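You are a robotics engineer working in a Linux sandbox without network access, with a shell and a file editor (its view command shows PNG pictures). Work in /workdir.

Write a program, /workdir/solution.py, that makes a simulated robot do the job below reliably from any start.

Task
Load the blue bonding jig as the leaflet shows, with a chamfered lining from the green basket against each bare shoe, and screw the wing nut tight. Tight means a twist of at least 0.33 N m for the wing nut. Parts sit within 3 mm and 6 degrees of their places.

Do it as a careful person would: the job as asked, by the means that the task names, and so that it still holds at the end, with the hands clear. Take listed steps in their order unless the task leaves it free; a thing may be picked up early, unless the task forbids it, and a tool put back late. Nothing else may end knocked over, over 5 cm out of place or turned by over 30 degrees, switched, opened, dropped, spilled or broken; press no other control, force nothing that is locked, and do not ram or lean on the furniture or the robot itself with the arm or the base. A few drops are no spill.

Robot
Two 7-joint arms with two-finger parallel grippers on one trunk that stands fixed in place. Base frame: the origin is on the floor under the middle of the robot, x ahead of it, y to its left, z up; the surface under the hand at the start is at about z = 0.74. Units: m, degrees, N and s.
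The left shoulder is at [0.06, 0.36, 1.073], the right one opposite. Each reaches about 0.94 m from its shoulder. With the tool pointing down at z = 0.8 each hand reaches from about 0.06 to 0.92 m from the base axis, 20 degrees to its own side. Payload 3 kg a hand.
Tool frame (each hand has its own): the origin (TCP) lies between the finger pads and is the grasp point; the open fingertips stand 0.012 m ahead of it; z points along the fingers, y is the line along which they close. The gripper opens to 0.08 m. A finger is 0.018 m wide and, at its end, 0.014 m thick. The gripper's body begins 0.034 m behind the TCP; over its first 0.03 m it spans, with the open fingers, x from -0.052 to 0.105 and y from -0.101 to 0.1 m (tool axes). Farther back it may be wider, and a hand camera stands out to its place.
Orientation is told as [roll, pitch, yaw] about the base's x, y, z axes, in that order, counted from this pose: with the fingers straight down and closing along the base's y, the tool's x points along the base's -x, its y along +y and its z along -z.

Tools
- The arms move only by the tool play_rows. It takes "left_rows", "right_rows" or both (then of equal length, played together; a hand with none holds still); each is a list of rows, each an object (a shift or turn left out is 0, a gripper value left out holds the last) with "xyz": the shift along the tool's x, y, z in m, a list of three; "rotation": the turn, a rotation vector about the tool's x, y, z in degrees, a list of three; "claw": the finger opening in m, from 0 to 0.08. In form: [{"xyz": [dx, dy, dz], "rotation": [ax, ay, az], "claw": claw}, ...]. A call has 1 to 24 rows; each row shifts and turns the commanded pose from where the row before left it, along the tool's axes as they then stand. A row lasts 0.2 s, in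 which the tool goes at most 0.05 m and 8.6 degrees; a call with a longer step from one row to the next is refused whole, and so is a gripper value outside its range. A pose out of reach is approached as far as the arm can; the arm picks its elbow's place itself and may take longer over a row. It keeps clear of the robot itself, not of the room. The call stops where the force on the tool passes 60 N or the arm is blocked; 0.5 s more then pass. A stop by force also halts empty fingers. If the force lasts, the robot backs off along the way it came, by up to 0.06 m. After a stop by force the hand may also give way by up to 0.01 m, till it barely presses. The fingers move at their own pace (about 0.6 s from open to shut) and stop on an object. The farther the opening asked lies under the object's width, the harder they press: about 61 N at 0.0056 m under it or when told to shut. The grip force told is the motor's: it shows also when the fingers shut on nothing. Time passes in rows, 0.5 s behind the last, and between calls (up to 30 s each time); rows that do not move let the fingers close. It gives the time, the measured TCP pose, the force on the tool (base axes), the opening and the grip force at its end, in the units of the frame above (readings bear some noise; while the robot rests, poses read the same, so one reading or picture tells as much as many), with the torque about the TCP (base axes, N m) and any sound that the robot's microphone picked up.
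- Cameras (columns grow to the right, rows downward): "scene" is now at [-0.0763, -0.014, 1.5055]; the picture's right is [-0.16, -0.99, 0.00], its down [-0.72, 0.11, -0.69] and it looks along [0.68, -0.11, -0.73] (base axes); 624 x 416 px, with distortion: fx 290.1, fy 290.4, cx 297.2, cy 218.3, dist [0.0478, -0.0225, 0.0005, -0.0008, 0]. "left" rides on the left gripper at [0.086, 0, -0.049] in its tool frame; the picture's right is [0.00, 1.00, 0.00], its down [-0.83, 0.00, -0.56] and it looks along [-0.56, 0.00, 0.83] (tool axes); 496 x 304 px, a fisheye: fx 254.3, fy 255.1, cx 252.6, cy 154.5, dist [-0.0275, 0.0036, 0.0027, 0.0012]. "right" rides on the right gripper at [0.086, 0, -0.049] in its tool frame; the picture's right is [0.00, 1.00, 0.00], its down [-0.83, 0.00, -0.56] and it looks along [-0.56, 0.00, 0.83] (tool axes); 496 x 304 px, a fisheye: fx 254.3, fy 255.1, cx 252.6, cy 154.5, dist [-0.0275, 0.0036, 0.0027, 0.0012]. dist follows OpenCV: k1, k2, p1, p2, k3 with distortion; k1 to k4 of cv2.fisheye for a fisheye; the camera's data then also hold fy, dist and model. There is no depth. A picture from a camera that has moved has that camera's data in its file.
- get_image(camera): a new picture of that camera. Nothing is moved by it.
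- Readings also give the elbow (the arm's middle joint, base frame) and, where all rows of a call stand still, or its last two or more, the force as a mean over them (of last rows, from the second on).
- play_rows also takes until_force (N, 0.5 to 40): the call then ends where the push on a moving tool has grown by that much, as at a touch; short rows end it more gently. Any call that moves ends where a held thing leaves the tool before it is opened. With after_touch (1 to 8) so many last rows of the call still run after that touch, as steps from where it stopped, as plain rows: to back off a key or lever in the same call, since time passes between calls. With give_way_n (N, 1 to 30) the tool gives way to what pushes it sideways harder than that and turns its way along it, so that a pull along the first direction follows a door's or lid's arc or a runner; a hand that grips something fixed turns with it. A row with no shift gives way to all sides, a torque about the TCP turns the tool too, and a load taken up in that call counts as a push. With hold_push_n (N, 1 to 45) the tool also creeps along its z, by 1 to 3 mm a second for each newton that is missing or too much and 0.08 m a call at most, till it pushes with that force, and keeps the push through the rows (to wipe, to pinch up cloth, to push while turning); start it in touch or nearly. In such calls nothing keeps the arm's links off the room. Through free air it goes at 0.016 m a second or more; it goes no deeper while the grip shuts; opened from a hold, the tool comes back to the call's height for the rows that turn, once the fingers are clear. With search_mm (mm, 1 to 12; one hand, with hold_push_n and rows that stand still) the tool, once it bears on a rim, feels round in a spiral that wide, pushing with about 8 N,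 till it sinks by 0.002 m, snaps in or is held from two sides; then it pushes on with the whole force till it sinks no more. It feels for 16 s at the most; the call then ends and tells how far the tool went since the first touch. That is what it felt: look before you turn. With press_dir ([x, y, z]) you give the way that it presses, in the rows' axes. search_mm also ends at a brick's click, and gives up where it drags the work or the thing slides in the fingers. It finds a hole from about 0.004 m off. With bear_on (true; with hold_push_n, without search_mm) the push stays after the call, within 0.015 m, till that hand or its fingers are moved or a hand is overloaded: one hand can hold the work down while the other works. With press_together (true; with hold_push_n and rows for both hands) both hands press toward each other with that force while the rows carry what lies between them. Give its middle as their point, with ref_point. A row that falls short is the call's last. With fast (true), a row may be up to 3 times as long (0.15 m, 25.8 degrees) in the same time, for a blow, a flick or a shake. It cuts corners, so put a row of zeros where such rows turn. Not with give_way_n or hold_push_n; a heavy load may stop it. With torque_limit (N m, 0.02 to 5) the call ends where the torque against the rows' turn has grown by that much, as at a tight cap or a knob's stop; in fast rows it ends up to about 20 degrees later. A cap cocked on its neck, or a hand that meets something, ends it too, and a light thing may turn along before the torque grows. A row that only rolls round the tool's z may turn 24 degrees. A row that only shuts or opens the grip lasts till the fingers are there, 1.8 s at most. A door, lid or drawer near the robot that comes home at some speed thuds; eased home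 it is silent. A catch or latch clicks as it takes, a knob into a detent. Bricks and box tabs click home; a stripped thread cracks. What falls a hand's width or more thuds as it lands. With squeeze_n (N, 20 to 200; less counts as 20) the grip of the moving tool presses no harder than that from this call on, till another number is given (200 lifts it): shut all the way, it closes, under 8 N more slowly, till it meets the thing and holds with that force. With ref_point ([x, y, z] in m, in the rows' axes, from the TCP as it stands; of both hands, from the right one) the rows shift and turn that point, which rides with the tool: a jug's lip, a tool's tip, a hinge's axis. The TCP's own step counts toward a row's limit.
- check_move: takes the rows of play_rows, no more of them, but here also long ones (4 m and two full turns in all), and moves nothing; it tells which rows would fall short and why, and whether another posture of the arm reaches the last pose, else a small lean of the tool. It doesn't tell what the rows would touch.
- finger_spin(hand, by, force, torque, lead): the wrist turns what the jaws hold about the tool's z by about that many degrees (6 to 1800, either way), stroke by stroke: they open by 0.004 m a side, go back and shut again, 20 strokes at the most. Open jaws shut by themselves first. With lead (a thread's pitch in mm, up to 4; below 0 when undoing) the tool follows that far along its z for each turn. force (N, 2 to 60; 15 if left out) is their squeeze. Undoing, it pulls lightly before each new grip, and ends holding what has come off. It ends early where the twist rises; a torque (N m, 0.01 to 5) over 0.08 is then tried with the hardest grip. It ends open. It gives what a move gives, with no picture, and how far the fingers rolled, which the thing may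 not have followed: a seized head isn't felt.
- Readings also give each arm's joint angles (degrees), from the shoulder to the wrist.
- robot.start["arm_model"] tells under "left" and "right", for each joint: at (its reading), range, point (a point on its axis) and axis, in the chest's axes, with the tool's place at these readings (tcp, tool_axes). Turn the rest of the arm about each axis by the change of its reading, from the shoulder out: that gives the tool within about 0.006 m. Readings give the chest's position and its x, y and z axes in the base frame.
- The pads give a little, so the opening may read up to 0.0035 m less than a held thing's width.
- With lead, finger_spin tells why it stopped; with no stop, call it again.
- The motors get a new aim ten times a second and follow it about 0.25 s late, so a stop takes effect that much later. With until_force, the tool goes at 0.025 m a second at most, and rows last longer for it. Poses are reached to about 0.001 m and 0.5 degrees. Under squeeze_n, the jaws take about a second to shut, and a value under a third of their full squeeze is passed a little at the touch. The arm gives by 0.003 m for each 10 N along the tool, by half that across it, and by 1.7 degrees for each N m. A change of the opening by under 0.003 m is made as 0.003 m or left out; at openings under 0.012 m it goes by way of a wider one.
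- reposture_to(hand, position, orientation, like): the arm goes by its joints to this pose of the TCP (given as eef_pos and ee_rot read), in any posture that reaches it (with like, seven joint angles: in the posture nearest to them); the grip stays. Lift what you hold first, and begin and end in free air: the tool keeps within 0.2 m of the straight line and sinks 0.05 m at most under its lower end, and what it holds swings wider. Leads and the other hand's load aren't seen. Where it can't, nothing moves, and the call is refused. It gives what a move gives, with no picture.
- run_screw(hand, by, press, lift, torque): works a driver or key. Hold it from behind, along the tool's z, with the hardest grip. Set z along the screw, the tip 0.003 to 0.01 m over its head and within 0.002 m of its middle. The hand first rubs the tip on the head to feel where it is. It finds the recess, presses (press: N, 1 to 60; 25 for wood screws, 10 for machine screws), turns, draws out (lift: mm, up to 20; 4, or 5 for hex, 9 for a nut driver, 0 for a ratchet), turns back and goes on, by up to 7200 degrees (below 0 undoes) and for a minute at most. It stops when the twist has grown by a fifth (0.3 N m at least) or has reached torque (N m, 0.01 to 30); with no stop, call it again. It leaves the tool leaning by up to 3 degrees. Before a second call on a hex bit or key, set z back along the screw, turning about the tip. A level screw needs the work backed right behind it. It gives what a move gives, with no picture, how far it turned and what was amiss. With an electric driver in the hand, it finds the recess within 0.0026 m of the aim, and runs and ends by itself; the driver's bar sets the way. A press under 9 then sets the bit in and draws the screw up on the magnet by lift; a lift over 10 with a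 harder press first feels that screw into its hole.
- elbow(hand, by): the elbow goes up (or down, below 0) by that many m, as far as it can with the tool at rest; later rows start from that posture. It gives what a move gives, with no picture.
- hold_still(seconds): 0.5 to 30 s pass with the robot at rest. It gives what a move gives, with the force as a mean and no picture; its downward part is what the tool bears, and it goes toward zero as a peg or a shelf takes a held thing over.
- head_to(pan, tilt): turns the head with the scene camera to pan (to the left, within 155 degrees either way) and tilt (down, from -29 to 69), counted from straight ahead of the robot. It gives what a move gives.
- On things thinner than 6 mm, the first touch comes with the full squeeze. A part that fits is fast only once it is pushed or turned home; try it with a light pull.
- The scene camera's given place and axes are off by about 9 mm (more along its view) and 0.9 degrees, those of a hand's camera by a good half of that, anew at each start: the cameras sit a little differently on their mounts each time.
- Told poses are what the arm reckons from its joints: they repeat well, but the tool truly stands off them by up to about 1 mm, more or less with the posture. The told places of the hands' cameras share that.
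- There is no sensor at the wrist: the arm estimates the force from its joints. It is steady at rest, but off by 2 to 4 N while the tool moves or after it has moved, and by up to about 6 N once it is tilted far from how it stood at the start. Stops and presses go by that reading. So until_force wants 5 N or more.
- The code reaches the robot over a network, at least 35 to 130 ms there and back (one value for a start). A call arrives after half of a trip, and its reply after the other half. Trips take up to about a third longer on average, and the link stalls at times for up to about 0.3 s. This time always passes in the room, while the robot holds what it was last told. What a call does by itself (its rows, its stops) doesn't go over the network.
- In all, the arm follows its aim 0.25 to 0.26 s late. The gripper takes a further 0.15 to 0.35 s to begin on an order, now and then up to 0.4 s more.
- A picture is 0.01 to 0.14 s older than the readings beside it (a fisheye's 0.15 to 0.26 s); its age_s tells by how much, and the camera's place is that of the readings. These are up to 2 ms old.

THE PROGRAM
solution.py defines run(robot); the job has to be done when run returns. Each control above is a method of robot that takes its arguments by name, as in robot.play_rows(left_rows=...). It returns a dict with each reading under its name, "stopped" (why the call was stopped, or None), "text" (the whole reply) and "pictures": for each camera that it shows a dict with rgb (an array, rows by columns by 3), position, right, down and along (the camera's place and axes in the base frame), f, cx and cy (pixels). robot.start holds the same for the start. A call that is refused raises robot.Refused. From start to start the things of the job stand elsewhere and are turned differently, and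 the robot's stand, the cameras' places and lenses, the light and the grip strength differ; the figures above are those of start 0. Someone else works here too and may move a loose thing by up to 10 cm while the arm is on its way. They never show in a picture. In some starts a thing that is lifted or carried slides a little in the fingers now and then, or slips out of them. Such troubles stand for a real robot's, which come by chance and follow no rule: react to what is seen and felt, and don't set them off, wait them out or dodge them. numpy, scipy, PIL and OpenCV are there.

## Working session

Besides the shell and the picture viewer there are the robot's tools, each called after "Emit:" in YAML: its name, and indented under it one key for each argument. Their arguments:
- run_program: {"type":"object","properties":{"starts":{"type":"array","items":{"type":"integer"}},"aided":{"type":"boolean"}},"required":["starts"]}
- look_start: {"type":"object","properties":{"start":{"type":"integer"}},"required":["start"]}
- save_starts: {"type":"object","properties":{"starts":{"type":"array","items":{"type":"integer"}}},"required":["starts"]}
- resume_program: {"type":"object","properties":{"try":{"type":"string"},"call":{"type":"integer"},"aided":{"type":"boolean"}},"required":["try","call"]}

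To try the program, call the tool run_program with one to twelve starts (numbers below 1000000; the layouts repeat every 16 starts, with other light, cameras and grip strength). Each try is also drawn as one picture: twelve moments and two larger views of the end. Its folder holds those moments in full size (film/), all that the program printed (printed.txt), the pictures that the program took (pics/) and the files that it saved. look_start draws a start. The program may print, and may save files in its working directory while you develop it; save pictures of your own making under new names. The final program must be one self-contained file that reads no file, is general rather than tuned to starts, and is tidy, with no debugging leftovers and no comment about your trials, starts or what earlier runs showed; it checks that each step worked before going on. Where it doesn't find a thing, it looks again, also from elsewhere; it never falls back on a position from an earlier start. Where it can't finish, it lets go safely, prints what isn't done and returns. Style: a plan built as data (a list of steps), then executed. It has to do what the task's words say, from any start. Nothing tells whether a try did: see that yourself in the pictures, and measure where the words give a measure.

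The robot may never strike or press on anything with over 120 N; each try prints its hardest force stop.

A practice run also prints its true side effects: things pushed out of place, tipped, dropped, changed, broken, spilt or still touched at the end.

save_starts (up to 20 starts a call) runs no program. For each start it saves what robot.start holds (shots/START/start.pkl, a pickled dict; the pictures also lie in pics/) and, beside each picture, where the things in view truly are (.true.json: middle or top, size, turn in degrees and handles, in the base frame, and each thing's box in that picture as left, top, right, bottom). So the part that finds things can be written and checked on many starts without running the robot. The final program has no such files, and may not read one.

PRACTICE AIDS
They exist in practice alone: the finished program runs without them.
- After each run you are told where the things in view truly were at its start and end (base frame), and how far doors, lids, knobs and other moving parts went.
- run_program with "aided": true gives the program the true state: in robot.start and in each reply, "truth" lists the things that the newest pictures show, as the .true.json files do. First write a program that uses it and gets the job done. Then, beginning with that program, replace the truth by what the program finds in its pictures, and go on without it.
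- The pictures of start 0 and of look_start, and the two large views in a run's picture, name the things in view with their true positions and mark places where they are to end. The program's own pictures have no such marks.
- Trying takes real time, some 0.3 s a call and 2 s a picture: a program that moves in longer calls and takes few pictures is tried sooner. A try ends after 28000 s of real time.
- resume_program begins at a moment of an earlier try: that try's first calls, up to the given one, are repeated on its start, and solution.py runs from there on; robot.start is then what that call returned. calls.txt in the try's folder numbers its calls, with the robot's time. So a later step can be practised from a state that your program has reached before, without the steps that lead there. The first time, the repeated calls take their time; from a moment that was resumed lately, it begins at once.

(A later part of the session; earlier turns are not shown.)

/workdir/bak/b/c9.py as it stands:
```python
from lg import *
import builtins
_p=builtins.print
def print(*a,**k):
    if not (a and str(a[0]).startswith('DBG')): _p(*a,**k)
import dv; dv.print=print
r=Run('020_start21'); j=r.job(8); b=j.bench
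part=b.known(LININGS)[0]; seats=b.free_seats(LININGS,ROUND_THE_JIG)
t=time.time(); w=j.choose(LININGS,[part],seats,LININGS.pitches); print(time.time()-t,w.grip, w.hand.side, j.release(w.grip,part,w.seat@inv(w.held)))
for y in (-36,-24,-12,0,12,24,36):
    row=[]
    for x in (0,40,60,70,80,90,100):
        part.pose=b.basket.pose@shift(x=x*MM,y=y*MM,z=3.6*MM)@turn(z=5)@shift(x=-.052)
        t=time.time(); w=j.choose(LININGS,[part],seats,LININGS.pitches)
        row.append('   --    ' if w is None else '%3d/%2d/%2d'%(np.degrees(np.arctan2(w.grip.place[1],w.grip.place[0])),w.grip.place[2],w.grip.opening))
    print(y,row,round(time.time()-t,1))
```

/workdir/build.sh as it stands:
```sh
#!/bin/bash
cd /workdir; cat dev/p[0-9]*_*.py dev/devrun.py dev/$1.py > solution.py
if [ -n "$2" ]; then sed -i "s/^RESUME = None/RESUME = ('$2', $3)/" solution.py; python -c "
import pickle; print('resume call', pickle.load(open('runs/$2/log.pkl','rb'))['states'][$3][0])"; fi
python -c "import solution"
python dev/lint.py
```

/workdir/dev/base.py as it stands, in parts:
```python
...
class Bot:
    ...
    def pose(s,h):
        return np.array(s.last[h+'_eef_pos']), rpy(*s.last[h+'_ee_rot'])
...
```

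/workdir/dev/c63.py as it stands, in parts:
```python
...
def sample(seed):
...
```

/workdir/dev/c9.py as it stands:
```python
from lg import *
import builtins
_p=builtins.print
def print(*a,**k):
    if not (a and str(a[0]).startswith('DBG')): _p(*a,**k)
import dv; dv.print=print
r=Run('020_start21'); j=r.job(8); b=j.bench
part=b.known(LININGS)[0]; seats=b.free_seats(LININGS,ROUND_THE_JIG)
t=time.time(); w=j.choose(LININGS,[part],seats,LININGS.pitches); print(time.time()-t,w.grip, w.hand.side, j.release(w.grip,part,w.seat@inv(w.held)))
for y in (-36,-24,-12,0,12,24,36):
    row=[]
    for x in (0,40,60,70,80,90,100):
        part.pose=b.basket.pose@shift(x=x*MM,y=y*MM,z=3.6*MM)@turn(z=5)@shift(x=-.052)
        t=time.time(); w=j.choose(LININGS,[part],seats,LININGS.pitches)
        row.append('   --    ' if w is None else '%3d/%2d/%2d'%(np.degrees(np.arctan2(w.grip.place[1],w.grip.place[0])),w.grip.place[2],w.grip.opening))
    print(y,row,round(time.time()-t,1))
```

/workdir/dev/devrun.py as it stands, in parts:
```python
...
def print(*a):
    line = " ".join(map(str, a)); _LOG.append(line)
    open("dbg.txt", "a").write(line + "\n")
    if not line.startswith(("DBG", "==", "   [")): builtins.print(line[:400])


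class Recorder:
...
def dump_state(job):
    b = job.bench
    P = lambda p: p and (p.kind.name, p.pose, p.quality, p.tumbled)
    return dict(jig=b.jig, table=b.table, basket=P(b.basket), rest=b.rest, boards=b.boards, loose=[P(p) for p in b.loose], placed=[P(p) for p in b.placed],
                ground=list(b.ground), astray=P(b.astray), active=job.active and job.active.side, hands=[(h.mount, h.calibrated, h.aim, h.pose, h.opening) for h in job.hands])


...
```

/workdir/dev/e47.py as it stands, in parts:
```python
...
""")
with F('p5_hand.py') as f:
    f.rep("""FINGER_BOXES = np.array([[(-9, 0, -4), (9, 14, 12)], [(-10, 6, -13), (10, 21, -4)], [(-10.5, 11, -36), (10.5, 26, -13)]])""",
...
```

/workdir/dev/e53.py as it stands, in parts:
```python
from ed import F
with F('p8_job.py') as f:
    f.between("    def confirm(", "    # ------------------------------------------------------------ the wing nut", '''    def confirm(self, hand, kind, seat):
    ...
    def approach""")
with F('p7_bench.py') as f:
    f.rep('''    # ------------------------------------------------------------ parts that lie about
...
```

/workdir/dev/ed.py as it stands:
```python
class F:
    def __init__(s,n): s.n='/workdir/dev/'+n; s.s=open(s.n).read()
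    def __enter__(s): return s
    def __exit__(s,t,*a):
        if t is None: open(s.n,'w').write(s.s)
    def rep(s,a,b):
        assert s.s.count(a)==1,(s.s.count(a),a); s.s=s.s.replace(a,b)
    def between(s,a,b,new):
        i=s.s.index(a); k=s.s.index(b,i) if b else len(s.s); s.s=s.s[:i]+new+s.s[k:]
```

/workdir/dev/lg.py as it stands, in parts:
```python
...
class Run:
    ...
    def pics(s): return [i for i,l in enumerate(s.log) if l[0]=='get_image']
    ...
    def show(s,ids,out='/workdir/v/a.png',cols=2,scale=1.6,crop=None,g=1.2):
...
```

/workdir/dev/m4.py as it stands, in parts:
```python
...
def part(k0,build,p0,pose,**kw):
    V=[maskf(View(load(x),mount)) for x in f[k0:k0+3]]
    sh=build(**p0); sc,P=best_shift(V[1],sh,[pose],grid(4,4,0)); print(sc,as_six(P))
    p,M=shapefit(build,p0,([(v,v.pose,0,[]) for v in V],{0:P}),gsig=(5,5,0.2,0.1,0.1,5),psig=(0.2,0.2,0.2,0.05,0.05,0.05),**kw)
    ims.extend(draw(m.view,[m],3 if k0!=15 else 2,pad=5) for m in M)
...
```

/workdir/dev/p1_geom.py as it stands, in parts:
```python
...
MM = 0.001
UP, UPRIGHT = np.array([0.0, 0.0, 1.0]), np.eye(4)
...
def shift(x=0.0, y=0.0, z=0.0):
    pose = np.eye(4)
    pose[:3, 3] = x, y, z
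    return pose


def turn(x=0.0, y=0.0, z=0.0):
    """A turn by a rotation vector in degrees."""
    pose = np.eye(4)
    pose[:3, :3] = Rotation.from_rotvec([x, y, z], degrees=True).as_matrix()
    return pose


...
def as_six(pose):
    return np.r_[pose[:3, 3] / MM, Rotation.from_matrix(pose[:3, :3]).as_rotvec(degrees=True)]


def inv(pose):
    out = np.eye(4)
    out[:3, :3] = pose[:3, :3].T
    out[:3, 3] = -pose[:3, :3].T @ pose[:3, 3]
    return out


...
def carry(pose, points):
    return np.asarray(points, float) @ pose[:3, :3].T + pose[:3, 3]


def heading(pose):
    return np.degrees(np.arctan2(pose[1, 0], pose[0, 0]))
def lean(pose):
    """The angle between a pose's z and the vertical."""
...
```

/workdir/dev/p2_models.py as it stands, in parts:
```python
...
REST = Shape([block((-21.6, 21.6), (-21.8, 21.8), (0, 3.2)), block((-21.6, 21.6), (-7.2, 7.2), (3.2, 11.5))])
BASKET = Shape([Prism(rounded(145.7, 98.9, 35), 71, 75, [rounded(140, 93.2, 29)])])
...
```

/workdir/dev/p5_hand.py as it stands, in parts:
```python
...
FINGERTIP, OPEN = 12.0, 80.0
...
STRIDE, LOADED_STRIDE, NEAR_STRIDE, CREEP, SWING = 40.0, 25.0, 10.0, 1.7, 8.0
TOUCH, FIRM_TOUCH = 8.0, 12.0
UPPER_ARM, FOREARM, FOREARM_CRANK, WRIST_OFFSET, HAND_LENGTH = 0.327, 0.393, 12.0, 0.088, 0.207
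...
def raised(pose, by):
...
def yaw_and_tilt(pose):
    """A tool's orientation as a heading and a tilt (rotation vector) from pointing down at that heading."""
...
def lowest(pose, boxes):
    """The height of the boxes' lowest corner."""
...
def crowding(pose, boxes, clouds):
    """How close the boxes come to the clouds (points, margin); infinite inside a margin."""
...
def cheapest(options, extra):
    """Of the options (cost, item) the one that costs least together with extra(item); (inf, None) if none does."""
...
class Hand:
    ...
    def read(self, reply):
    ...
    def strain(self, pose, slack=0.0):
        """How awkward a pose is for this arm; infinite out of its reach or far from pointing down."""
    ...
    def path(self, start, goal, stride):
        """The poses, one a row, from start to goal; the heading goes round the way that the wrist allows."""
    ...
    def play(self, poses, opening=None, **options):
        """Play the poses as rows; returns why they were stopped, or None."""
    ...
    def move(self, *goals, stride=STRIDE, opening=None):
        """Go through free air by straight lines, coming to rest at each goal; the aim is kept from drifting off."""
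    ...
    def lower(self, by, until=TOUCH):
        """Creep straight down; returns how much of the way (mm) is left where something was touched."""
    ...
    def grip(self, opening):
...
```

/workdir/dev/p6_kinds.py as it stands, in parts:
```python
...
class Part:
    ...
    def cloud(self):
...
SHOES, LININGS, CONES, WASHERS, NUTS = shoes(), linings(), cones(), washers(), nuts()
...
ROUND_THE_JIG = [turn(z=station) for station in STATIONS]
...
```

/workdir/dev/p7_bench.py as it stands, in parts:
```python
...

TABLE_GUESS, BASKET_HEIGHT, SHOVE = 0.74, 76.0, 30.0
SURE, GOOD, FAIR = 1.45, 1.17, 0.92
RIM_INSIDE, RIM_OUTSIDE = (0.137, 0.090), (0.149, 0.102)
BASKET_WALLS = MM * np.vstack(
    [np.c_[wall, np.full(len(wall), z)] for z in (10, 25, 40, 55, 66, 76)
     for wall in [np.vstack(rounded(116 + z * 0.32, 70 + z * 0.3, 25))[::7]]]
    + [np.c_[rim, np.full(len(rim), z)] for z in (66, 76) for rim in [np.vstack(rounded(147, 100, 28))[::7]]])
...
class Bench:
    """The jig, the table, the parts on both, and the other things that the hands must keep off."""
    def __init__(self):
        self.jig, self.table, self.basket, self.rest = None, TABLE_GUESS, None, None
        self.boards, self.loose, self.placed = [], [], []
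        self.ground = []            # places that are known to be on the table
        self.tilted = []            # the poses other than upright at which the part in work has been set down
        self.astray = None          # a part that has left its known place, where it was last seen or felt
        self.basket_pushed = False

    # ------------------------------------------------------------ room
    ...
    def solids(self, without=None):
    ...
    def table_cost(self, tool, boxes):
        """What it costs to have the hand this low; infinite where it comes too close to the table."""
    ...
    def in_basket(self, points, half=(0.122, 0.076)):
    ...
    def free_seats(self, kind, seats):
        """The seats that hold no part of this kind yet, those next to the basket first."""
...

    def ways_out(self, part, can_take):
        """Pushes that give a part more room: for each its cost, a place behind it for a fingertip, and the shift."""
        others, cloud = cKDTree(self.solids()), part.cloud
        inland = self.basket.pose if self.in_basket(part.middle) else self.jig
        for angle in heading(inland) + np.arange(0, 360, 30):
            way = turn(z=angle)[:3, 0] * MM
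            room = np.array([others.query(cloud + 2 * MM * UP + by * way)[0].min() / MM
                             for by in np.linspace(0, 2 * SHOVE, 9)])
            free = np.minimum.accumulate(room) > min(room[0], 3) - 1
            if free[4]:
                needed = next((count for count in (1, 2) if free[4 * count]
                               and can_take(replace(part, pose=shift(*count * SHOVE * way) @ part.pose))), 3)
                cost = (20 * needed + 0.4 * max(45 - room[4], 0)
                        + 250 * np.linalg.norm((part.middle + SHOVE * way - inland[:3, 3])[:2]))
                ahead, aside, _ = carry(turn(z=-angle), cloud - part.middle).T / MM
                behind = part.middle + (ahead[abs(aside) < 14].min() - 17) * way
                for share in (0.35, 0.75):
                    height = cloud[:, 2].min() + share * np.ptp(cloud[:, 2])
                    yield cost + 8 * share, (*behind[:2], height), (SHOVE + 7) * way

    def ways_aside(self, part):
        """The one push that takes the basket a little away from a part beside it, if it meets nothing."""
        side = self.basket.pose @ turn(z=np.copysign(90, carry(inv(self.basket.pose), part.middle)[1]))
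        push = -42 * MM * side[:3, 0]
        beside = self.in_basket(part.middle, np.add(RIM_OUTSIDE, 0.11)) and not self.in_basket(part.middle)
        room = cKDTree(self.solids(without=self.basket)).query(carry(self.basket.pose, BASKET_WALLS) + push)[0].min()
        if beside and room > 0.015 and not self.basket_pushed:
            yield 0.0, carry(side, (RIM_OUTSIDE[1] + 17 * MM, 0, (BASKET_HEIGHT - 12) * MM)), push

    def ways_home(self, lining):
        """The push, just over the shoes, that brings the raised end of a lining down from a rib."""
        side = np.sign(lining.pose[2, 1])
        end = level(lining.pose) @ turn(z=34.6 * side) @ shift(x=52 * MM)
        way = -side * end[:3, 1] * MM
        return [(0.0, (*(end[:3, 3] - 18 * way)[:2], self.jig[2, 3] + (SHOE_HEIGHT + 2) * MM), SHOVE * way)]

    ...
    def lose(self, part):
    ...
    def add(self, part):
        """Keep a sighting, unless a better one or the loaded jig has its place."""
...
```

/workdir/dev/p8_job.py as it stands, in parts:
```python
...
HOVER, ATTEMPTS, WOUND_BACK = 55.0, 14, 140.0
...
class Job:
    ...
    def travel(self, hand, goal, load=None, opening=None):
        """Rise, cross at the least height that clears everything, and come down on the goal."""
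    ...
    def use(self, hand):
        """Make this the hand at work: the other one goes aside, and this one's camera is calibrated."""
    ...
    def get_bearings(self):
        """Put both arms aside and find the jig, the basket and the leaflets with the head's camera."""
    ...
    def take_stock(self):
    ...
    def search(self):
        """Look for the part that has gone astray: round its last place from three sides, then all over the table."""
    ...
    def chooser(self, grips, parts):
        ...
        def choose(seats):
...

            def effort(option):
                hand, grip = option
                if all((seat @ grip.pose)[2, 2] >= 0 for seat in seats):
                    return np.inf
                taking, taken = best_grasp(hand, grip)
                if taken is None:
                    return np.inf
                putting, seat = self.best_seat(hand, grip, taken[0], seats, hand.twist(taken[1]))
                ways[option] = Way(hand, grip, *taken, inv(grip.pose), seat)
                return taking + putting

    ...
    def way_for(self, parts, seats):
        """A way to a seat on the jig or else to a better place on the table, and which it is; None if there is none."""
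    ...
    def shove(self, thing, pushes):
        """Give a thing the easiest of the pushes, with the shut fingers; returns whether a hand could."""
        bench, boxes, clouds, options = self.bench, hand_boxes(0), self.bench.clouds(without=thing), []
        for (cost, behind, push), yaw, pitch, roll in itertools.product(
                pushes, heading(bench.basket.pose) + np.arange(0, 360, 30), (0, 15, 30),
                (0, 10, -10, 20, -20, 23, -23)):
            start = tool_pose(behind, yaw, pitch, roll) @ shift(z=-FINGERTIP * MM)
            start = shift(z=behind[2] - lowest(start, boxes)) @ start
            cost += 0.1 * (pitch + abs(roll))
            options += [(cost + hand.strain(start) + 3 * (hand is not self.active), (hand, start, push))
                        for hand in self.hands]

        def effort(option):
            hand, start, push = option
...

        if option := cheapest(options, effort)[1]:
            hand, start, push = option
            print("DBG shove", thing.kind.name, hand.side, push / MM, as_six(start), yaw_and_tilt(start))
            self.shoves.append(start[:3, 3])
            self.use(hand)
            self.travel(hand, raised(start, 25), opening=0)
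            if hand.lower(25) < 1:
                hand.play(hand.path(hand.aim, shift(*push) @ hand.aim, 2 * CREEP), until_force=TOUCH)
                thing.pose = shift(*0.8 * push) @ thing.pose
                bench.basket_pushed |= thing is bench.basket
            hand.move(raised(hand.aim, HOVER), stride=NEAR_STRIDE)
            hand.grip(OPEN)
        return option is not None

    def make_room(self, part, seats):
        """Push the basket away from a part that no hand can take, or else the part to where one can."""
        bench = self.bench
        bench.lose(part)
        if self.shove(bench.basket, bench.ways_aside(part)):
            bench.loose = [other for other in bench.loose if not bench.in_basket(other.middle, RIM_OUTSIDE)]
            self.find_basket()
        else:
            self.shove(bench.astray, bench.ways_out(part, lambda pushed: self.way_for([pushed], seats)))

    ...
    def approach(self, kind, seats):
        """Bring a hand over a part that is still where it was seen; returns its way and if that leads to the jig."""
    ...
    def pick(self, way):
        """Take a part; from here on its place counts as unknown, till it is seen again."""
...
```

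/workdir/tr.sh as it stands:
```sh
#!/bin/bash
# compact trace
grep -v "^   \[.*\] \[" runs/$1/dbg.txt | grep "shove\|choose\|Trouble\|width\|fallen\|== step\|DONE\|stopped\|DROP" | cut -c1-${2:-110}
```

```bash
cd /workdir/dev; export OMP_NUM_THREADS=1 OPENBLAS_NUM_THREADS=1; pkill -f c63.py; tail -5 /tmp/m1.txt; python - <<'E'
from ed import F
with F('p7_bench.py') as f:
    f.rep('''        room = cKDTree(self.solids(without=self.basket)).query(carry(self.basket.pose, BASKET_WALLS) + push)[0].min()
''','''        room = cKDTree(others[~self.in_basket(others)]).query(carry(self.basket.pose, BASKET_WALLS) + push)[0].min()
''')
    f.rep("        push = -42 * MM * side[:3, 0]\n","        push, others = -42 * MM * side[:3, 0], self.solids(without=self.basket)\n")
with F('p8_job.py') as f:
    f.rep('''                pushes, heading(bench.basket.pose) + np.arange(0, 360, 30), (0, 15, 30),
                (0, 10, -10, 20, -20, 23, -23)):''','''                pushes, range(0, 360, 15), (0, 15, 30), (0, 10, -10, 20, -20, 23, -23)):''')
E
(timeout 560 python c63.py "[31,40,112,161,164,166]" > /tmp/m1.txt 2>&1 &); timeout 560 python c63.py "[187,235,279,111]" > /tmp/m2.txt 2>&1; sleep 5; cat /tmp/m1.txt /tmp/m2.txt
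```

```text
63 L15 s6 lining jig lean 0 jig[ 3. 98.] bas[  24. -132.] :: BASKET OK direct 23
70 L6 s8 lining jig lean 90 jig[ 50. 130.] bas[  -0. -115.] :: BASKET OK regrip 8
71 L7 s11 wing nut jig lean 0 jig[112.  55.] bas[  88. -179.] :: BASKET OK direct 3
86 L6 s11 wing nut near lean 90 jig[ 194. -121.] bas[ 141. -368.] :: shove shove FAIL 15
93 L13 s11 wing nut jig lean 90 jig[-38. 113.] bas[   5. -138.] :: BASKET OK regrip 1
31 L15 s7 lining jig lean 90 jig[-80. 109.] bas[ -59. -124.] :: BASKET OK regrip 7
40 L8 s7 lining jig lean 90 jig[-94. 122.] bas[-104. -100.] :: BASKET OK regrip 11
112 L0 s3 shoe jig lean 180 jig[ 91. 116.] bas[  71. -104.] :: BASKET OK regrip 2
161 L1 s11 wing nut jig lean 125 jig[117.  85.] bas[ 144. -131.] :: BASKET shove shove OK regrip 17
164 L4 s7 lining jig lean 0 jig[68. 90.] bas[100. -94.] :: BASKET OK direct 22
166 L6 s11 wing nut near lean 90 jig[ 178. -169.] bas[ 124. -416.] :: FAIL 6
187 L11 s7 lining jig lean 90 jig[ 40. 116.] bas[ 75. -96.] :: BASKET OK regrip 7
235 L11 s8 lining jig lean 90 jig[ 87. -23.] bas[ 127. -233.] :: FAIL 22
279 L7 s7 lining jig lean 0 jig[ 82. 133.] bas[ 70. -98.] :: BASKET OK regrip 26
111 L15 s6 lining jig lean 0 jig[-25.  88.] bas[  -3. -143.] :: BASKET shove OK regrip 155
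```

```bash
cd /workdir/dev; export OMP_NUM_THREADS=1 OPENBLAS_NUM_THREADS=1; cat > c64.py <<'E'
__name__='x'
exec(open('c63.py').read())
for seed in map(int,sys.argv[1:]):
    j,p,seats,s=sample(seed); b=j.bench; print(s, 'pose in jig',as_six(inv(b.jig)@p.pose), 'top',(p.cloud[:,2].max()-b.table)/MM, p.middle)
    print([(o.kind.name,(carry(inv(b.jig),o.middle)/MM).round()) for o in b.loose]); b.lose(p)
    for c,behind,push in b.ways_out(p,lambda q:False): print(round(c),(carry(inv(b.jig),behind)/MM).round(),(b.jig[:3,:3].T@push/MM).round())
E
python c64.py 235 166
```

```text
235 L11 s8 lining jig lean 90 jig[ 87. -23.] bas[ 127. -233.] pose in jig [ 77.81 -22.13  40.8    1.81  89.99  -1.81] top 13.041693038117973 [0.66 0.05 0.74]
[('spreader cone', array([119.,  33.,  -0.])), ('wing nut', array([  13., -114.,   -2.])), ('washer', array([-140.,   44.,    0.])), ('lining', array([ 87., -23.,  -7.]))]
105 [87. 24. -9.] [ -0. -37.   0.]
108 [87. 24. -4.] [ -0. -37.   0.]
102 [64. 18. -9.] [ 18. -32.   0.]
105 [64. 18. -4.] [ 18. -32.   0.]
105 [57. -5. -9.] [ 32. -18.   0.]
109 [57. -5. -4.] [ 32. -18.   0.]
166 L6 s11 wing nut near lean 90 jig[ 178. -169.] bas[ 124. -416.] pose in jig [ 173.84 -158.73   -3.11   83.93   32.5     1.83] top 20.58745103659332 [0.9  0.03 0.74]
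[('wing nut', array([ 178., -169.,   -3.]))]
146 [ 140. -169.   -6.] [37.  0.  0.]
149 [ 140. -169.    2.] [37.  0.  0.]
143 [ 142. -190.   -6.] [32. 18.  0.]
146 [ 142. -190.    2.] [32. 18.  0.]
135 [ 158. -204.   -6.] [18. 32.  0.]
138 [ 158. -204.    2.] [18. 32.  0.]
125 [ 178. -204.   -6.] [ 0. 37.  0.]
129 [ 178. -204.    2.] [ 0. 37.  0.]
117 [ 193. -195.   -6.] [-18.  32.   0.]
121 [ 193. -195.    2.] [-18.  32.   0.]
117 [ 211. -188.   -6.] [-32.  18.   0.]
120 [ 211. -188.    2.] [-32.  18.   0.]
119 [ 220. -169.   -6.] [-37.   0.   0.]
122 [ 220. -169.    2.] [-37.   0.   0.]
122 [ 213. -149.   -6.] [-32. -18.   0.]
126 [ 213. -149.    2.] [-32. -18.   0.]
130 [ 195. -139.   -6.] [-19. -32.   0.]
133 [ 195. -139.    2.] [-19. -32.   0.]
140 [ 178. -138.   -6.] [ -0. -37.   0.]
143 [ 178. -138.    2.] [ -0. -37.   0.]
146 [ 163. -144.   -6.] [ 18. -32.   0.]
149 [ 163. -144.    2.] [ 18. -32.   0.]
149 [ 150. -153.   -6.] [ 32. -19.   0.]
152 [ 150. -153.    2.] [ 32. -19.   0.]
```

```bash
cd /workdir/dev; export OMP_NUM_THREADS=1 OPENBLAS_NUM_THREADS=1; python - <<'E'
from ed import F
with F('p7_bench.py') as f:
    f.rep('''        """Pushes that give a part more room: for each its cost, a place behind it for a fingertip, and the shift."""
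        others, cloud = cKDTree(self.solids()), part.cloud
''','''        """Pushes that give a part more room: each a cost, a place behind or on it for a fingertip, and a shift."""
        others, cloud = cKDTree(self.solids()), part.cloud
        crest = cloud[cloud[:, 2] > cloud[:, 2].max() - 2 * MM]
        on_top = *crest[np.linalg.norm(crest - part.middle, axis=1).argmin(), :2], cloud[:, 2].max() + 2 * MM
        on_rest = self.rest is not None and np.linalg.norm(part.middle - self.rest[:3, 3]) < 0.04
''')
    f.rep('''                    yield cost + 8 * share, (*behind[:2], height), (SHOVE + 7) * way
''','''                    yield cost + 8 * share, (*behind[:2], height), (SHOVE + 7) * way
                if inland is self.jig and not on_rest:
                    yield cost + 15, on_top, SHOVE * way
''')
with F('p8_job.py') as f:
    f.rep('''                hand.play(hand.path(hand.aim, shift(*push) @ hand.aim, 2 * CREEP), until_force=TOUCH)
''','''                on_top = lowest(start, boxes) > thing.cloud[:, 2].max()
                how = {"hold_push_n": TOUCH, "press_dir": (-start[2, :3]).tolist()} if on_top else {"until_force": TOUCH}
                hand.play([hand.aim] * 6 * on_top + hand.path(hand.aim, shift(*push) @ hand.aim, 2 * CREEP), **how)
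                hand.aim = hand.pose
''')
E
cat > t12.py <<'E'


_ways_out = Bench.ways_out
Bench.ways_aside = lambda self, part: []
Bench.ways_out = lambda self, part, f: [w for w in _ways_out(self, part, f) if w[1][2] > part.cloud[:, 2].max()]
E
cat t3.py >> t12.py; cd ..; ./build.sh t12 046_start75 4
```

```text
resume call 75
unused {'WING'}
```

```bash
cd /workdir; ./build.sh t12
```

```text
unused {'WING'}
```

Emit:
run_program:
  starts: [75]

```text
start 75: the program ran to its end; ended at 952 s after 347 calls; force stops 0; side effects: none; picture: runs/048_start75/film.png
truly, at the start (base frame, m): clamp ring middle [0.775, -0.111, 0.738], turned 28.0 degrees; spreader cone middle [0.656, 0.119, 0.744], turned -133.0 degrees; chamfered lining middle [0.382, 0.129, 0.744], turned 30.0 degrees; bare clutch shoe middle [0.594, -0.13, 0.741], turned 67.0 degrees; chamfered lining middle [0.42, 0.17, 0.744], turned 37.0 degrees; bare clutch shoe middle [0.667, -0.199, 0.741], turned 37.0 degrees; chamfered lining middle [0.471, 0.194, 0.744], turned 44.0 degrees; bare clutch shoe middle [0.689, -0.339, 0.741], turned -129.0 degrees; thick washer middle [0.444, -0.034, 0.745], turned 160.0 degrees; wing nut middle [0.664, -0.065, 0.742], turned 30.0 degrees; green basket middle [0.425, 0.167, 0.769], turned 36.0 degrees; washer rest middle [0.444, -0.034, 0.737], turned -20.0 degrees; red-taped bundle middle [0.793, -0.265, 0.741], turned 117.0 degrees; leaflet middle [0.858, 0.169, 0.864], turned -50.0 degrees; brown mailer left inner wall middle [0.823, -0.369, 0.732], turned to 0.0 degrees (shut 90.0, open 0.0)
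truly, at the end (base frame, m): clamp ring middle [0.582, 0.017, 0.752], turned 52.0 degrees; spreader cone middle [0.656, 0.119, 0.744], turned -133.0 degrees; chamfered lining middle [0.392, 0.072, 0.741], turned 101.0 degrees; bare clutch shoe middle [0.612, 0.005, 0.755], turned -22.0 degrees; chamfered lining middle [0.577, 0.065, 0.755], turned 97.0 degrees; bare clutch shoe middle [0.578, 0.05, 0.755], turned 99.0 degrees; chamfered lining middle [0.547, -0.012, 0.755], turned -141.0 degrees; bare clutch shoe middle [0.558, -0.002, 0.755], turned -141.0 degrees; thick washer middle [0.444, -0.034, 0.745], turned 160.0 degrees; wing nut middle [0.664, -0.065, 0.742], turned 30.0 degrees; door lever middle [0.622, 0.816, 1.012], turned to -0.0 degrees (shut 0.0, open 40.0); door middle [0.442, 1.042, 0.99], turned to 0.0 degrees (shut 0.0, open 100.0)
truly, parts that move: brown mailer left inner wall turns from 90 (shut) to 0 (open) degrees: 0 at the start, 0 to 0 on the way, 0 at the end; door lever turns from 0 (shut) to 40 (open) degrees: -0 at the start, -0 to -0 on the way, -0 at the end; door turns from 0 (shut) to 100 (open) degrees: 0 at the start, 0 to 0 on the way, 0 at the end; brown mailer left wall top turns from 90 (shut) to 0 (open) degrees: 0 at the start, 0 to 0 on the way, 0 at the end; brown mailer left outer wall turns from 90 (shut) to 0 (open) degrees: 0 at the start, 0 to 0 on the way, 0 at the end; brown mailer left front ear turns from 90 (shut) to 0 (open) degrees: -0 at the start, -0 to -0 on the way, -0 at the end; brown mailer left back ear turns from 90 (shut) to 0 (open) degrees: 0 at the start, 0 to 0 on the way, 0 at the end
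Trouble: the right arm was held up: stopped in row 4 (right hand): the held thing left the tool; the commanded pose is now the measured one.
Trouble: the right arm was held up: stopped in row 5 (right hand): the held thing left the tool; the commanded pose is now the measured one.
Trouble: no hand can bring the lining to its seat.
Trouble: no hand can bring the lining to its seat.
Trouble: no hand can bring the lining to its seat.
Trouble: no hand can bring the lining to its seat.
Trouble: no hand can bring the lining to its seat.
Trouble: no hand can bring the lining to its seat.
Trouble: no hand can bring the lining to its seat.
Trouble: no hand can bring the lining to its seat.
Trouble: no hand can bring the lining to its seat.
Trouble: no hand can bring the lining to its seat.
Trouble: no hand can bring the lining to its seat.
Trouble: no hand can bring the lining to its seat.
Trouble: no hand can bring the lining to its seat.
Trouble: no hand can bring the lining to its seat.
NOT DONE stand the third lining between a shoe and the ring
```

```bash
cd /workdir; ./tr.sh 048_start75 150 | sed -n '/step 8/,$p' | head -30; cd dev; python - <<'E'
exec(open('cs.py').read())
r=Run('048_start75'); P=r.pics(); r.show(P[-3:]+[P[-10]])
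b=r.job(99).bench; p=b.astray; print(as_six(inv(b.basket.pose)@p.pose), carry(inv(b.basket.pose),p.middle)/MM, (carry(inv(b.basket.pose),p.cloud)/MM).min(0),(carry(inv(b.basket.pose),p.cloud)/MM).max(0))
E
```

```text
== step 8 stand the third lining between a shoe and the ring call 200 cpu 76
DBG choose right [45.77 -0.    8.45] 68 lean 90 15 23 53
DBG choose left [49.34 16.03  9.6 ] 32 lean 90 90 45 45
DBG choose left [49.34 16.03  9.6 ] 32 lean 90 90 45 45
DBG choose left [49.34 16.03  9.6 ] 32 lean 90 90 45 45
DBG choose left [49.34 16.03  9.6 ] 32 lean 90 90 45 45
DBG choose right [45.6  0.  11.1] 68 lean 90 90 30 30
DBG choose right [48.2 -0.  12.6] 68 lean 90 90 30 30
DBG choose right [47.76 -0.   13.25] 68 lean 90 90 37 38
Trouble: no hand can bring the lining to its seat.
DBG fallen 1.75 [392.  73. 740.] 91; 1.75 [392.  73. 740.] 89; 1.55 [391.  74. 740.] 91;
DBG choose right [45.9   0.    8.82] 68 lean 90 90 16 15
DBG choose left [49.34 16.03  9.6 ] 32 lean 90 90 45 45
DBG choose left [49.34 16.03  9.6 ] 32 lean 90 90 45 45
DBG choose left [49.51 16.23  9.6 ] 32 lean 90 90 37 37
DBG choose left [49.34 16.03  9.6 ] 32 lean 90 90 45 45
DBG choose left [49.51 16.23  9.6 ] 32 lean 90 90 37 37
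DBG choose right [48.2 -0.  12.6] 68 lean 90 90 30 30
DBG choose right [47.76 -0.   13.25] 68 lean 90 90 37 38
Trouble: no hand can bring the lining to its seat.
DBG fallen 1.79 [392.  73. 740.] 90; 1.79 [392.  73. 740.] 90; 1.76 [392.  73. 740.] 90;
DBG choose right [45.9   0.    8.82] 68 lean 90 90 16 15
DBG choose left [49.34 16.03  9.6 ] 32 lean 90 90 45 45
DBG choose left [49.51 16.23  9.6 ] 32 lean 90 90 38 37
DBG choose left [49.34 16.03  9.6 ] 32 lean 90 90 45 45
DBG choose left [49.66 16.44  9.6 ] 32 lean 90 90 30 30
DBG choose right [48.2 -0.  12.6] 68 lean 90 90 30 30
DBG choose right [47.76 -0.   13.25] 68 lean 90 90 38 38
Trouble: no hand can bring the lining to its seat.
DBG fallen 1.80 [392.  73. 740.] 92; 1.80 [392.  73. 740.] 92; 1.80 [392.  73. 740.] 88;
[-87.89 -65.91  57.19 -75.39  65.13  75.39] [-89.29 -56.41   9.51] [-119.78  -70.19    2.99] [-58.79 -42.64  16.03]
```

View /workdir/v/a.png

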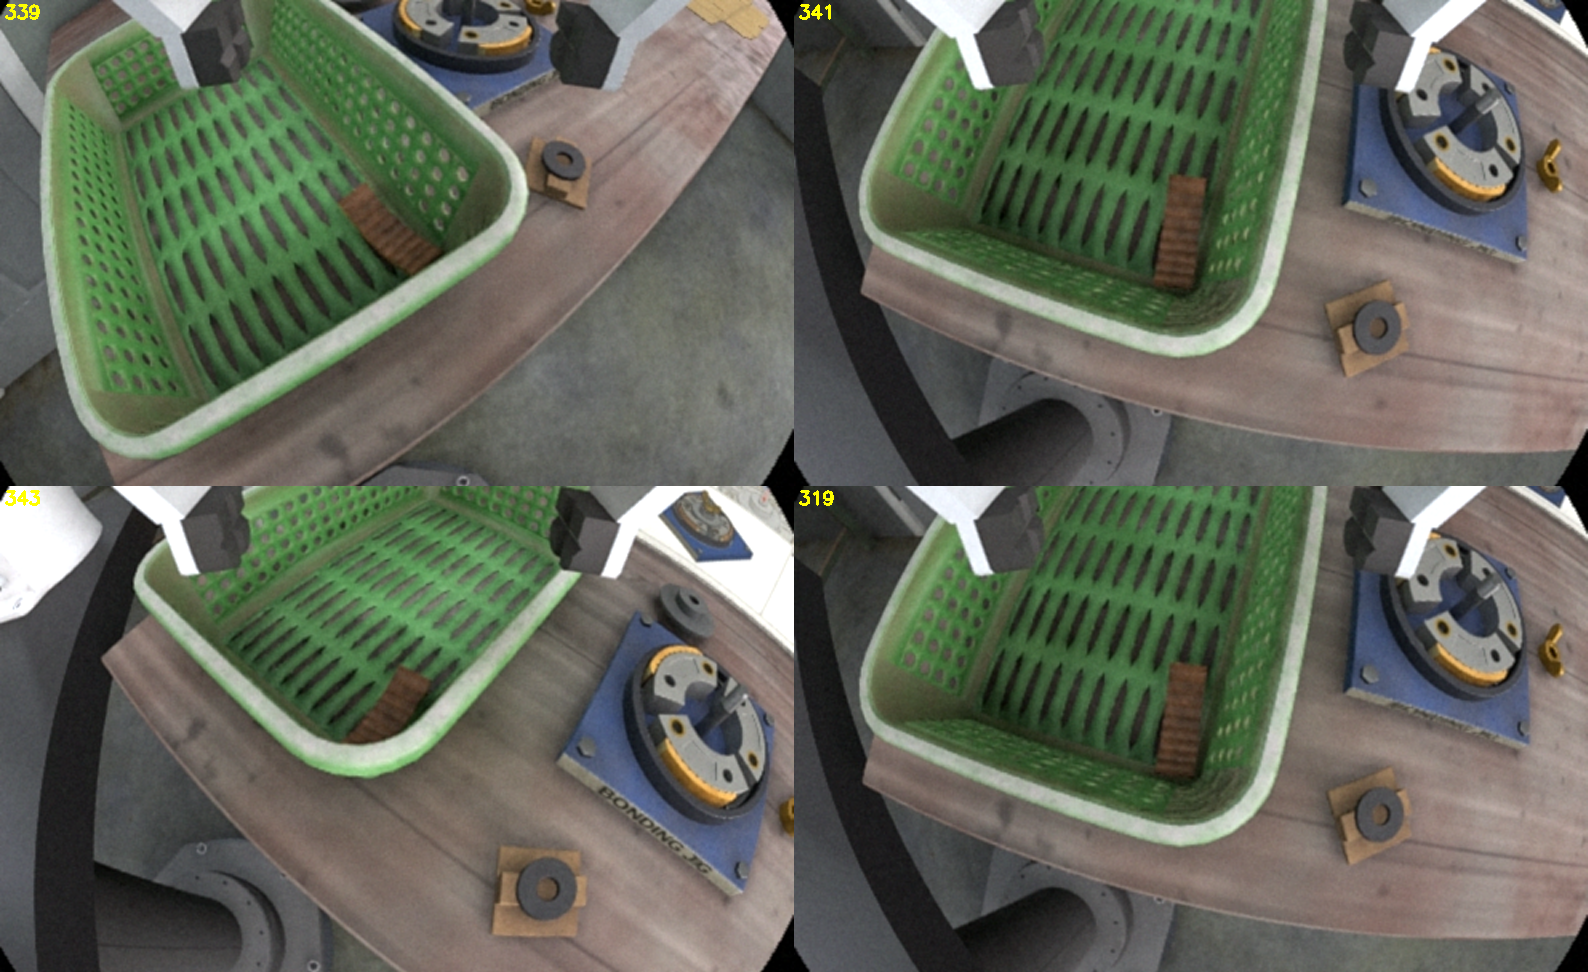

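```bash
cd /workdir/dev; export OMP_NUM_THREADS=1 OPENBLAS_NUM_THREADS=1; cat t9.py | head -60; python - <<'E'
from ed import F
with F('p7_bench.py') as f:
    f.rep("        self.basket_pushed = False\n","        self.homes = {}             # where the basket and the washer's rest stood before anything was pushed\n")
    f.between("    def ways_out(self, part, can_take):","    def ways_home(self, lining):",'''    def stays_home(self, shape, pose, push):
        """Whether the basket or the washer's rest would still be close to its place if it went along with a push."""
        return np.linalg.norm(pose[:3, 3] + push - self.homes.setdefault(shape, pose[:3, 3])) < LEEWAY * MM

    def ways_out(self, part, can_take):
        """Pushes that give a part more room: each a cost, a place behind or over it for a fingertip, and a shift."""
        others, cloud, middle = cKDTree(self.solids()), part.cloud, part.middle
        inland = self.basket.pose if self.in_basket(middle) else self.jig
        bearers = [(shape, pose) for shape, pose in (self.basket.body, (REST, self.rest)) if pose is inland
                   or (pose is not None and np.linalg.norm(middle - pose[:3, 3]) < 0.04)]
        for angle in heading(inland) + np.arange(0, 360, 30):
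            push = turn(z=angle)[:3, 0] * SHOVE * MM
            room = [others.query(cloud + 2 * MM * UP + share * push)[0].min() / MM for share in np.linspace(0, 2, 9)]
            free = np.minimum.accumulate(room) > min(room[0], 3) - 1
            if not free[4]:
                continue
            needed = next((count for count in (1, 2)
                           if free[4 * count] and can_take(replace(part, pose=shift(*count * push) @ part.pose))), 3)
            cost = 20 * needed + 0.4 * max(45 - room[4], 0) + 250 * np.linalg.norm((middle + push - inland[:3, 3])[:2])
            ahead, aside, _ = carry(turn(z=-angle), cloud - middle).T / MM
            behind = middle + (ahead[abs(aside) < 14].min() - 17) / SHOVE * push
            for share in (0.35, 0.75):
                yield cost + 8 * share, (*behind[:2], cloud[:, 2].min() + share * np.ptp(cloud[:, 2])), 1.2 * push
            if all(self.stays_home(*bearer, push) for bearer in bearers):
                for share in (0, 0.6):
                    over = cloud[np.hypot(ahead - share * ahead.max(), aside).argmin()]
                    yield cost + 15 + 8 * share, (*over[:2], cloud[:, 2].max() + 2 * MM), push

    def ways_aside(self, part):
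        """The push that takes the basket a little away from a part beside it, if it meets nothing."""
        basket, others = self.basket.pose, self.solids(without=self.basket)
        side = basket @ turn(z=np.copysign(90, carry(inv(basket), part.middle)[1]))
        push = -1.4 * SHOVE * MM * side[:3, 0]
        beside = self.in_basket(part.middle, np.add(RIM_OUTSIDE, 0.11)) and not self.in_basket(part.middle)
        room = cKDTree(others[~self.in_basket(others)]).query(carry(basket, BASKET_WALLS) + push)[0].min()
        if beside and room > 0.015 and self.stays_home(BASKET, basket, push):
            yield 0.0, carry(side, (RIM_OUTSIDE[1] + 17 * MM, 0, (BASKET_HEIGHT - 12) * MM)), push

''')
    f.rep("TABLE_GUESS, BASKET_HEIGHT, SHOVE = 0.74, 76.0, 30.0","TABLE_GUESS, BASKET_HEIGHT, SHOVE, LEEWAY = 0.74, 76.0, 30.0, 44.0")
with F('p8_job.py') as f:
    f.between("        def effort(option):\n            hand, start, push = option","    def make_room",'''        def from_on_top(start):
            return lowest(start, boxes) > thing.cloud[:, 2].max()

        def effort(option):
            hand, start, push = option
            poses = [raised(shift(*share * push) @ start, by)
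                     for share in (0, 0.5, 1) for by in (-4 * from_on_top(start), 25)]
            if any(np.isinf(hand.strain(pose, 8) + bench.table_cost(pose, boxes))
                   or np.isinf(crowding(pose, boxes, clouds)) for pose in poses):
                return np.inf
            tried = sum(np.linalg.norm(start[:3, 3] - earlier) < 5 * MM for earlier in self.shoves)
            return crowding(start, boxes, [*clouds, (thing.cloud, 1.0)]) + 30 * tried

        if option := cheapest(options, effort)[1]:
            hand, start, push = option
            print("DBG shove", thing.kind.name, hand.side, from_on_top(start), push / MM, as_six(start), yaw_and_tilt(start))
            self.shoves.append(start[:3, 3])
            self.use(hand)
            self.travel(hand, raised(start, 25), opening=0)
            if hand.lower(25) < 1:
                stroke = hand.path(hand.aim, shift(*push) @ hand.aim, 2 * CREEP)
                if from_on_top(start):
                    hand.play([hand.aim] * 9 + stroke, hold_push_n=LIGHT_TOUCH, press_dir=(-start[2, :3]).tolist())
                    hand.aim = hand.pose
                else:
                    hand.play(stroke, until_force=TOUCH)
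                print("DBG shoved", (hand.pose - start)[:3, 3] / MM, hand.force)
                thing.pose = shift(*0.8 * push) @ thing.pose
            hand.move(raised(hand.aim, HOVER), stride=NEAR_STRIDE)
            hand.grip(OPEN)
        return option is not None

''')
with F('p5_hand.py') as f:
    f.rep("TOUCH, FIRM_TOUCH = 8.0, 12.0","LIGHT_TOUCH, TOUCH, FIRM_TOUCH = 6.0, 8.0, 12.0")
E
```

```text
RESUME = None
DROPS = range(2, 10)
def run(robot):
    import pickle, time, traceback
    np.set_printoptions(precision=2, suppress=True, linewidth=170, legacy="1.25")
    rec, states, first = Recorder(robot), {}, 0
    try:
        if RESUME:
            old = pickle.load(open(f"/workdir/runs/{RESUME[0]}/log.pkl", "rb")); first = RESUME[1]
            rec.n = old["states"][first][0]; rec.log = old["log"][:rec.n + 1]; rec.start = unstrip(rec.log[0][2]); states = {k: v for k, v in old["states"].items() if k < first}
        job = Job(rec)
        if RESUME: load_state(job, old["states"][first][1])
        if first == 99: first = max(states)
        result = "ALL DONE"
        rng = np.random.default_rng(int(abs(robot.start["left_eef_pos"][0]) * 1e4 + robot.start["pictures"]["left"]["f"] * 100))
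        plain, drops = job.carry_to, set()
        def carry_to(way, height):
            b, h = job.bench, way.hand
            if height != 30 and len(b.placed) not in drops and len(b.placed) in DROPS:
                drops.add(len(b.placed))
                real, got = h.move, []
                h.move = lambda *goals, **kw: got.extend(goals)
                load = carry(way.held, way.part.kind.shape.points)
                job.travel(h, raised(way.seat @ inv(way.held), height), load=load)
                h.move = real
                poses = [h.aim]
                for g in got: poses += h.path(poses[-1], g, LOADED_STRIDE) + [g]
                h.play(poses[1:rng.integers(5, 9)])
                boxes = np.concatenate([hand_boxes(way.grip.loose, 0), [[load.min(0), load.max(0)]]])
                for _ in range(60):
                    x = rng.uniform(-1, 1, 3) * (12 if way.part.kind is RINGS else 50)
                    pose = h.aim @ nudge([*rng.uniform(-20, 20, 2), -10, *x])
                    if all(h.strain(p) < 2 and lowest(p, boxes) > b.table + 0.03 and np.isfinite(crowding(p, boxes, b.clouds(margin=5.0))) for p in h.path(h.aim, pose, 10)):
                        h.move(pose); break
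                print("DBG DROP", way.part.kind.name, "at", as_six(inv(b.jig) @ h.aim)[:3], "lean", round(lean(h.aim @ way.held)))
                h.grip(way.grip.loose); h.move(raised(h.aim, 40)); h.grip(way.grip.width - 8)
                job.check_hold(way)
            plain(way, height)
        job.carry_to = carry_to
        for i, (words, *step) in list(enumerate(PLAN))[first:]:
            states[i] = rec.n, dump_state(job)
            print("== step", i, words, "call", rec.n, "cpu", round(time.process_time()))
            if not job.carry_out(*step):
                result = "NOT DONE " + words; break
        states[99] = rec.n, dump_state(job)
        job.withdraw()
    except Exception:
        print(traceback.format_exc()); result = "CRASH " + traceback.format_exc()[-300:]
    finally:
        pickle.dump(dict(log=rec.log, states=states), open("log.pkl", "wb"))
    print(result)
```

```bash
cd /workdir/dev; cat > t13.py <<'E'


RESUME = None
def run(robot):
    import pickle, time, traceback
    np.set_printoptions(precision=1, suppress=True, linewidth=170, legacy="1.25")
    rec, states = Recorder(robot), {}
    try:
        job = Job(rec); b = job.bench
        job.get_bearings(); job.take_stock()
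        def drag(part, direction):
            kind, before, known = part.kind, part.middle, [p for p in b.known(part.kind) if p is not part]
            basket, rest = b.basket.pose, b.rest
            b.lose(part); b.homes = {}
            ways = [(c - 200 * (push @ direction) / np.linalg.norm(push) / np.linalg.norm(direction), at, push) for c, at, push in b.ways_out(part, lambda p: True) if at[2] > part.cloud[:, 2].max()]
            ok = job.shove(b.astray, ways); job.search()
            part, = [p for p in b.known(kind) if p not in known]
            print("DRAG", kind.name, ok, "moved", (part.middle - before) / MM, "lean", round(lean(part.pose)), "basket", as_six(inv(basket) @ b.basket.pose)[[0, 1, 5]], "rest", as_six(inv(rest) @ b.rest)[[0, 1, 5]], "in basket", carry(inv(b.basket.pose), part.middle)[:2] / MM)
            return part
        for kind in (SHOES, NUTS, CONES, WASHERS):
            p = b.known(kind)[0]; drag(p, p.middle - b.jig[:3, 3])
        way, _ = job.approach(LININGS, b.free_seats(LININGS, ROUND_THE_JIG)); job.pick(way); h = way.hand
        h.move(raised(h.aim, 70)); h.move(h.aim @ turn(x=40)); h.grip(30); h.move(raised(h.aim @ turn(x=-40), 20)); job.holding = False
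        known = b.known(LININGS); job.search(); p, = [p for p in b.known(LININGS) if p not in known]
        print("dropped", lean(p.pose), carry(inv(b.basket.pose), p.middle) / MM)
        for _ in range(3):
            corner = carry(b.basket.pose, np.sign(carry(inv(b.basket.pose), p.middle)) * (0.105, 0.07, 0))
            p = drag(p, corner - p.middle)
        seats = b.free_seats(LININGS, ROUND_THE_JIG)
        for _ in range(4):
            states[50 + _] = rec.n, dump_state(job)
            if job.way_for([p], seats): print("can take"); break
            job.make_room(p, seats); job.search(); p, = [p for p in b.known(LININGS) if p not in known]
            print("room", lean(p.pose), carry(inv(b.basket.pose), p.middle) / MM)
    except Exception:
        print(traceback.format_exc()[-380:])
    finally:
        states[99] = rec.n, dump_state(job)
        pickle.dump(dict(log=rec.log, states=states), open("log.pkl", "wb"))
E
cd ..; ./build.sh t13
```

```text
unused {'unstrip', 'WING', 'RESUME', 'load_state'}
```

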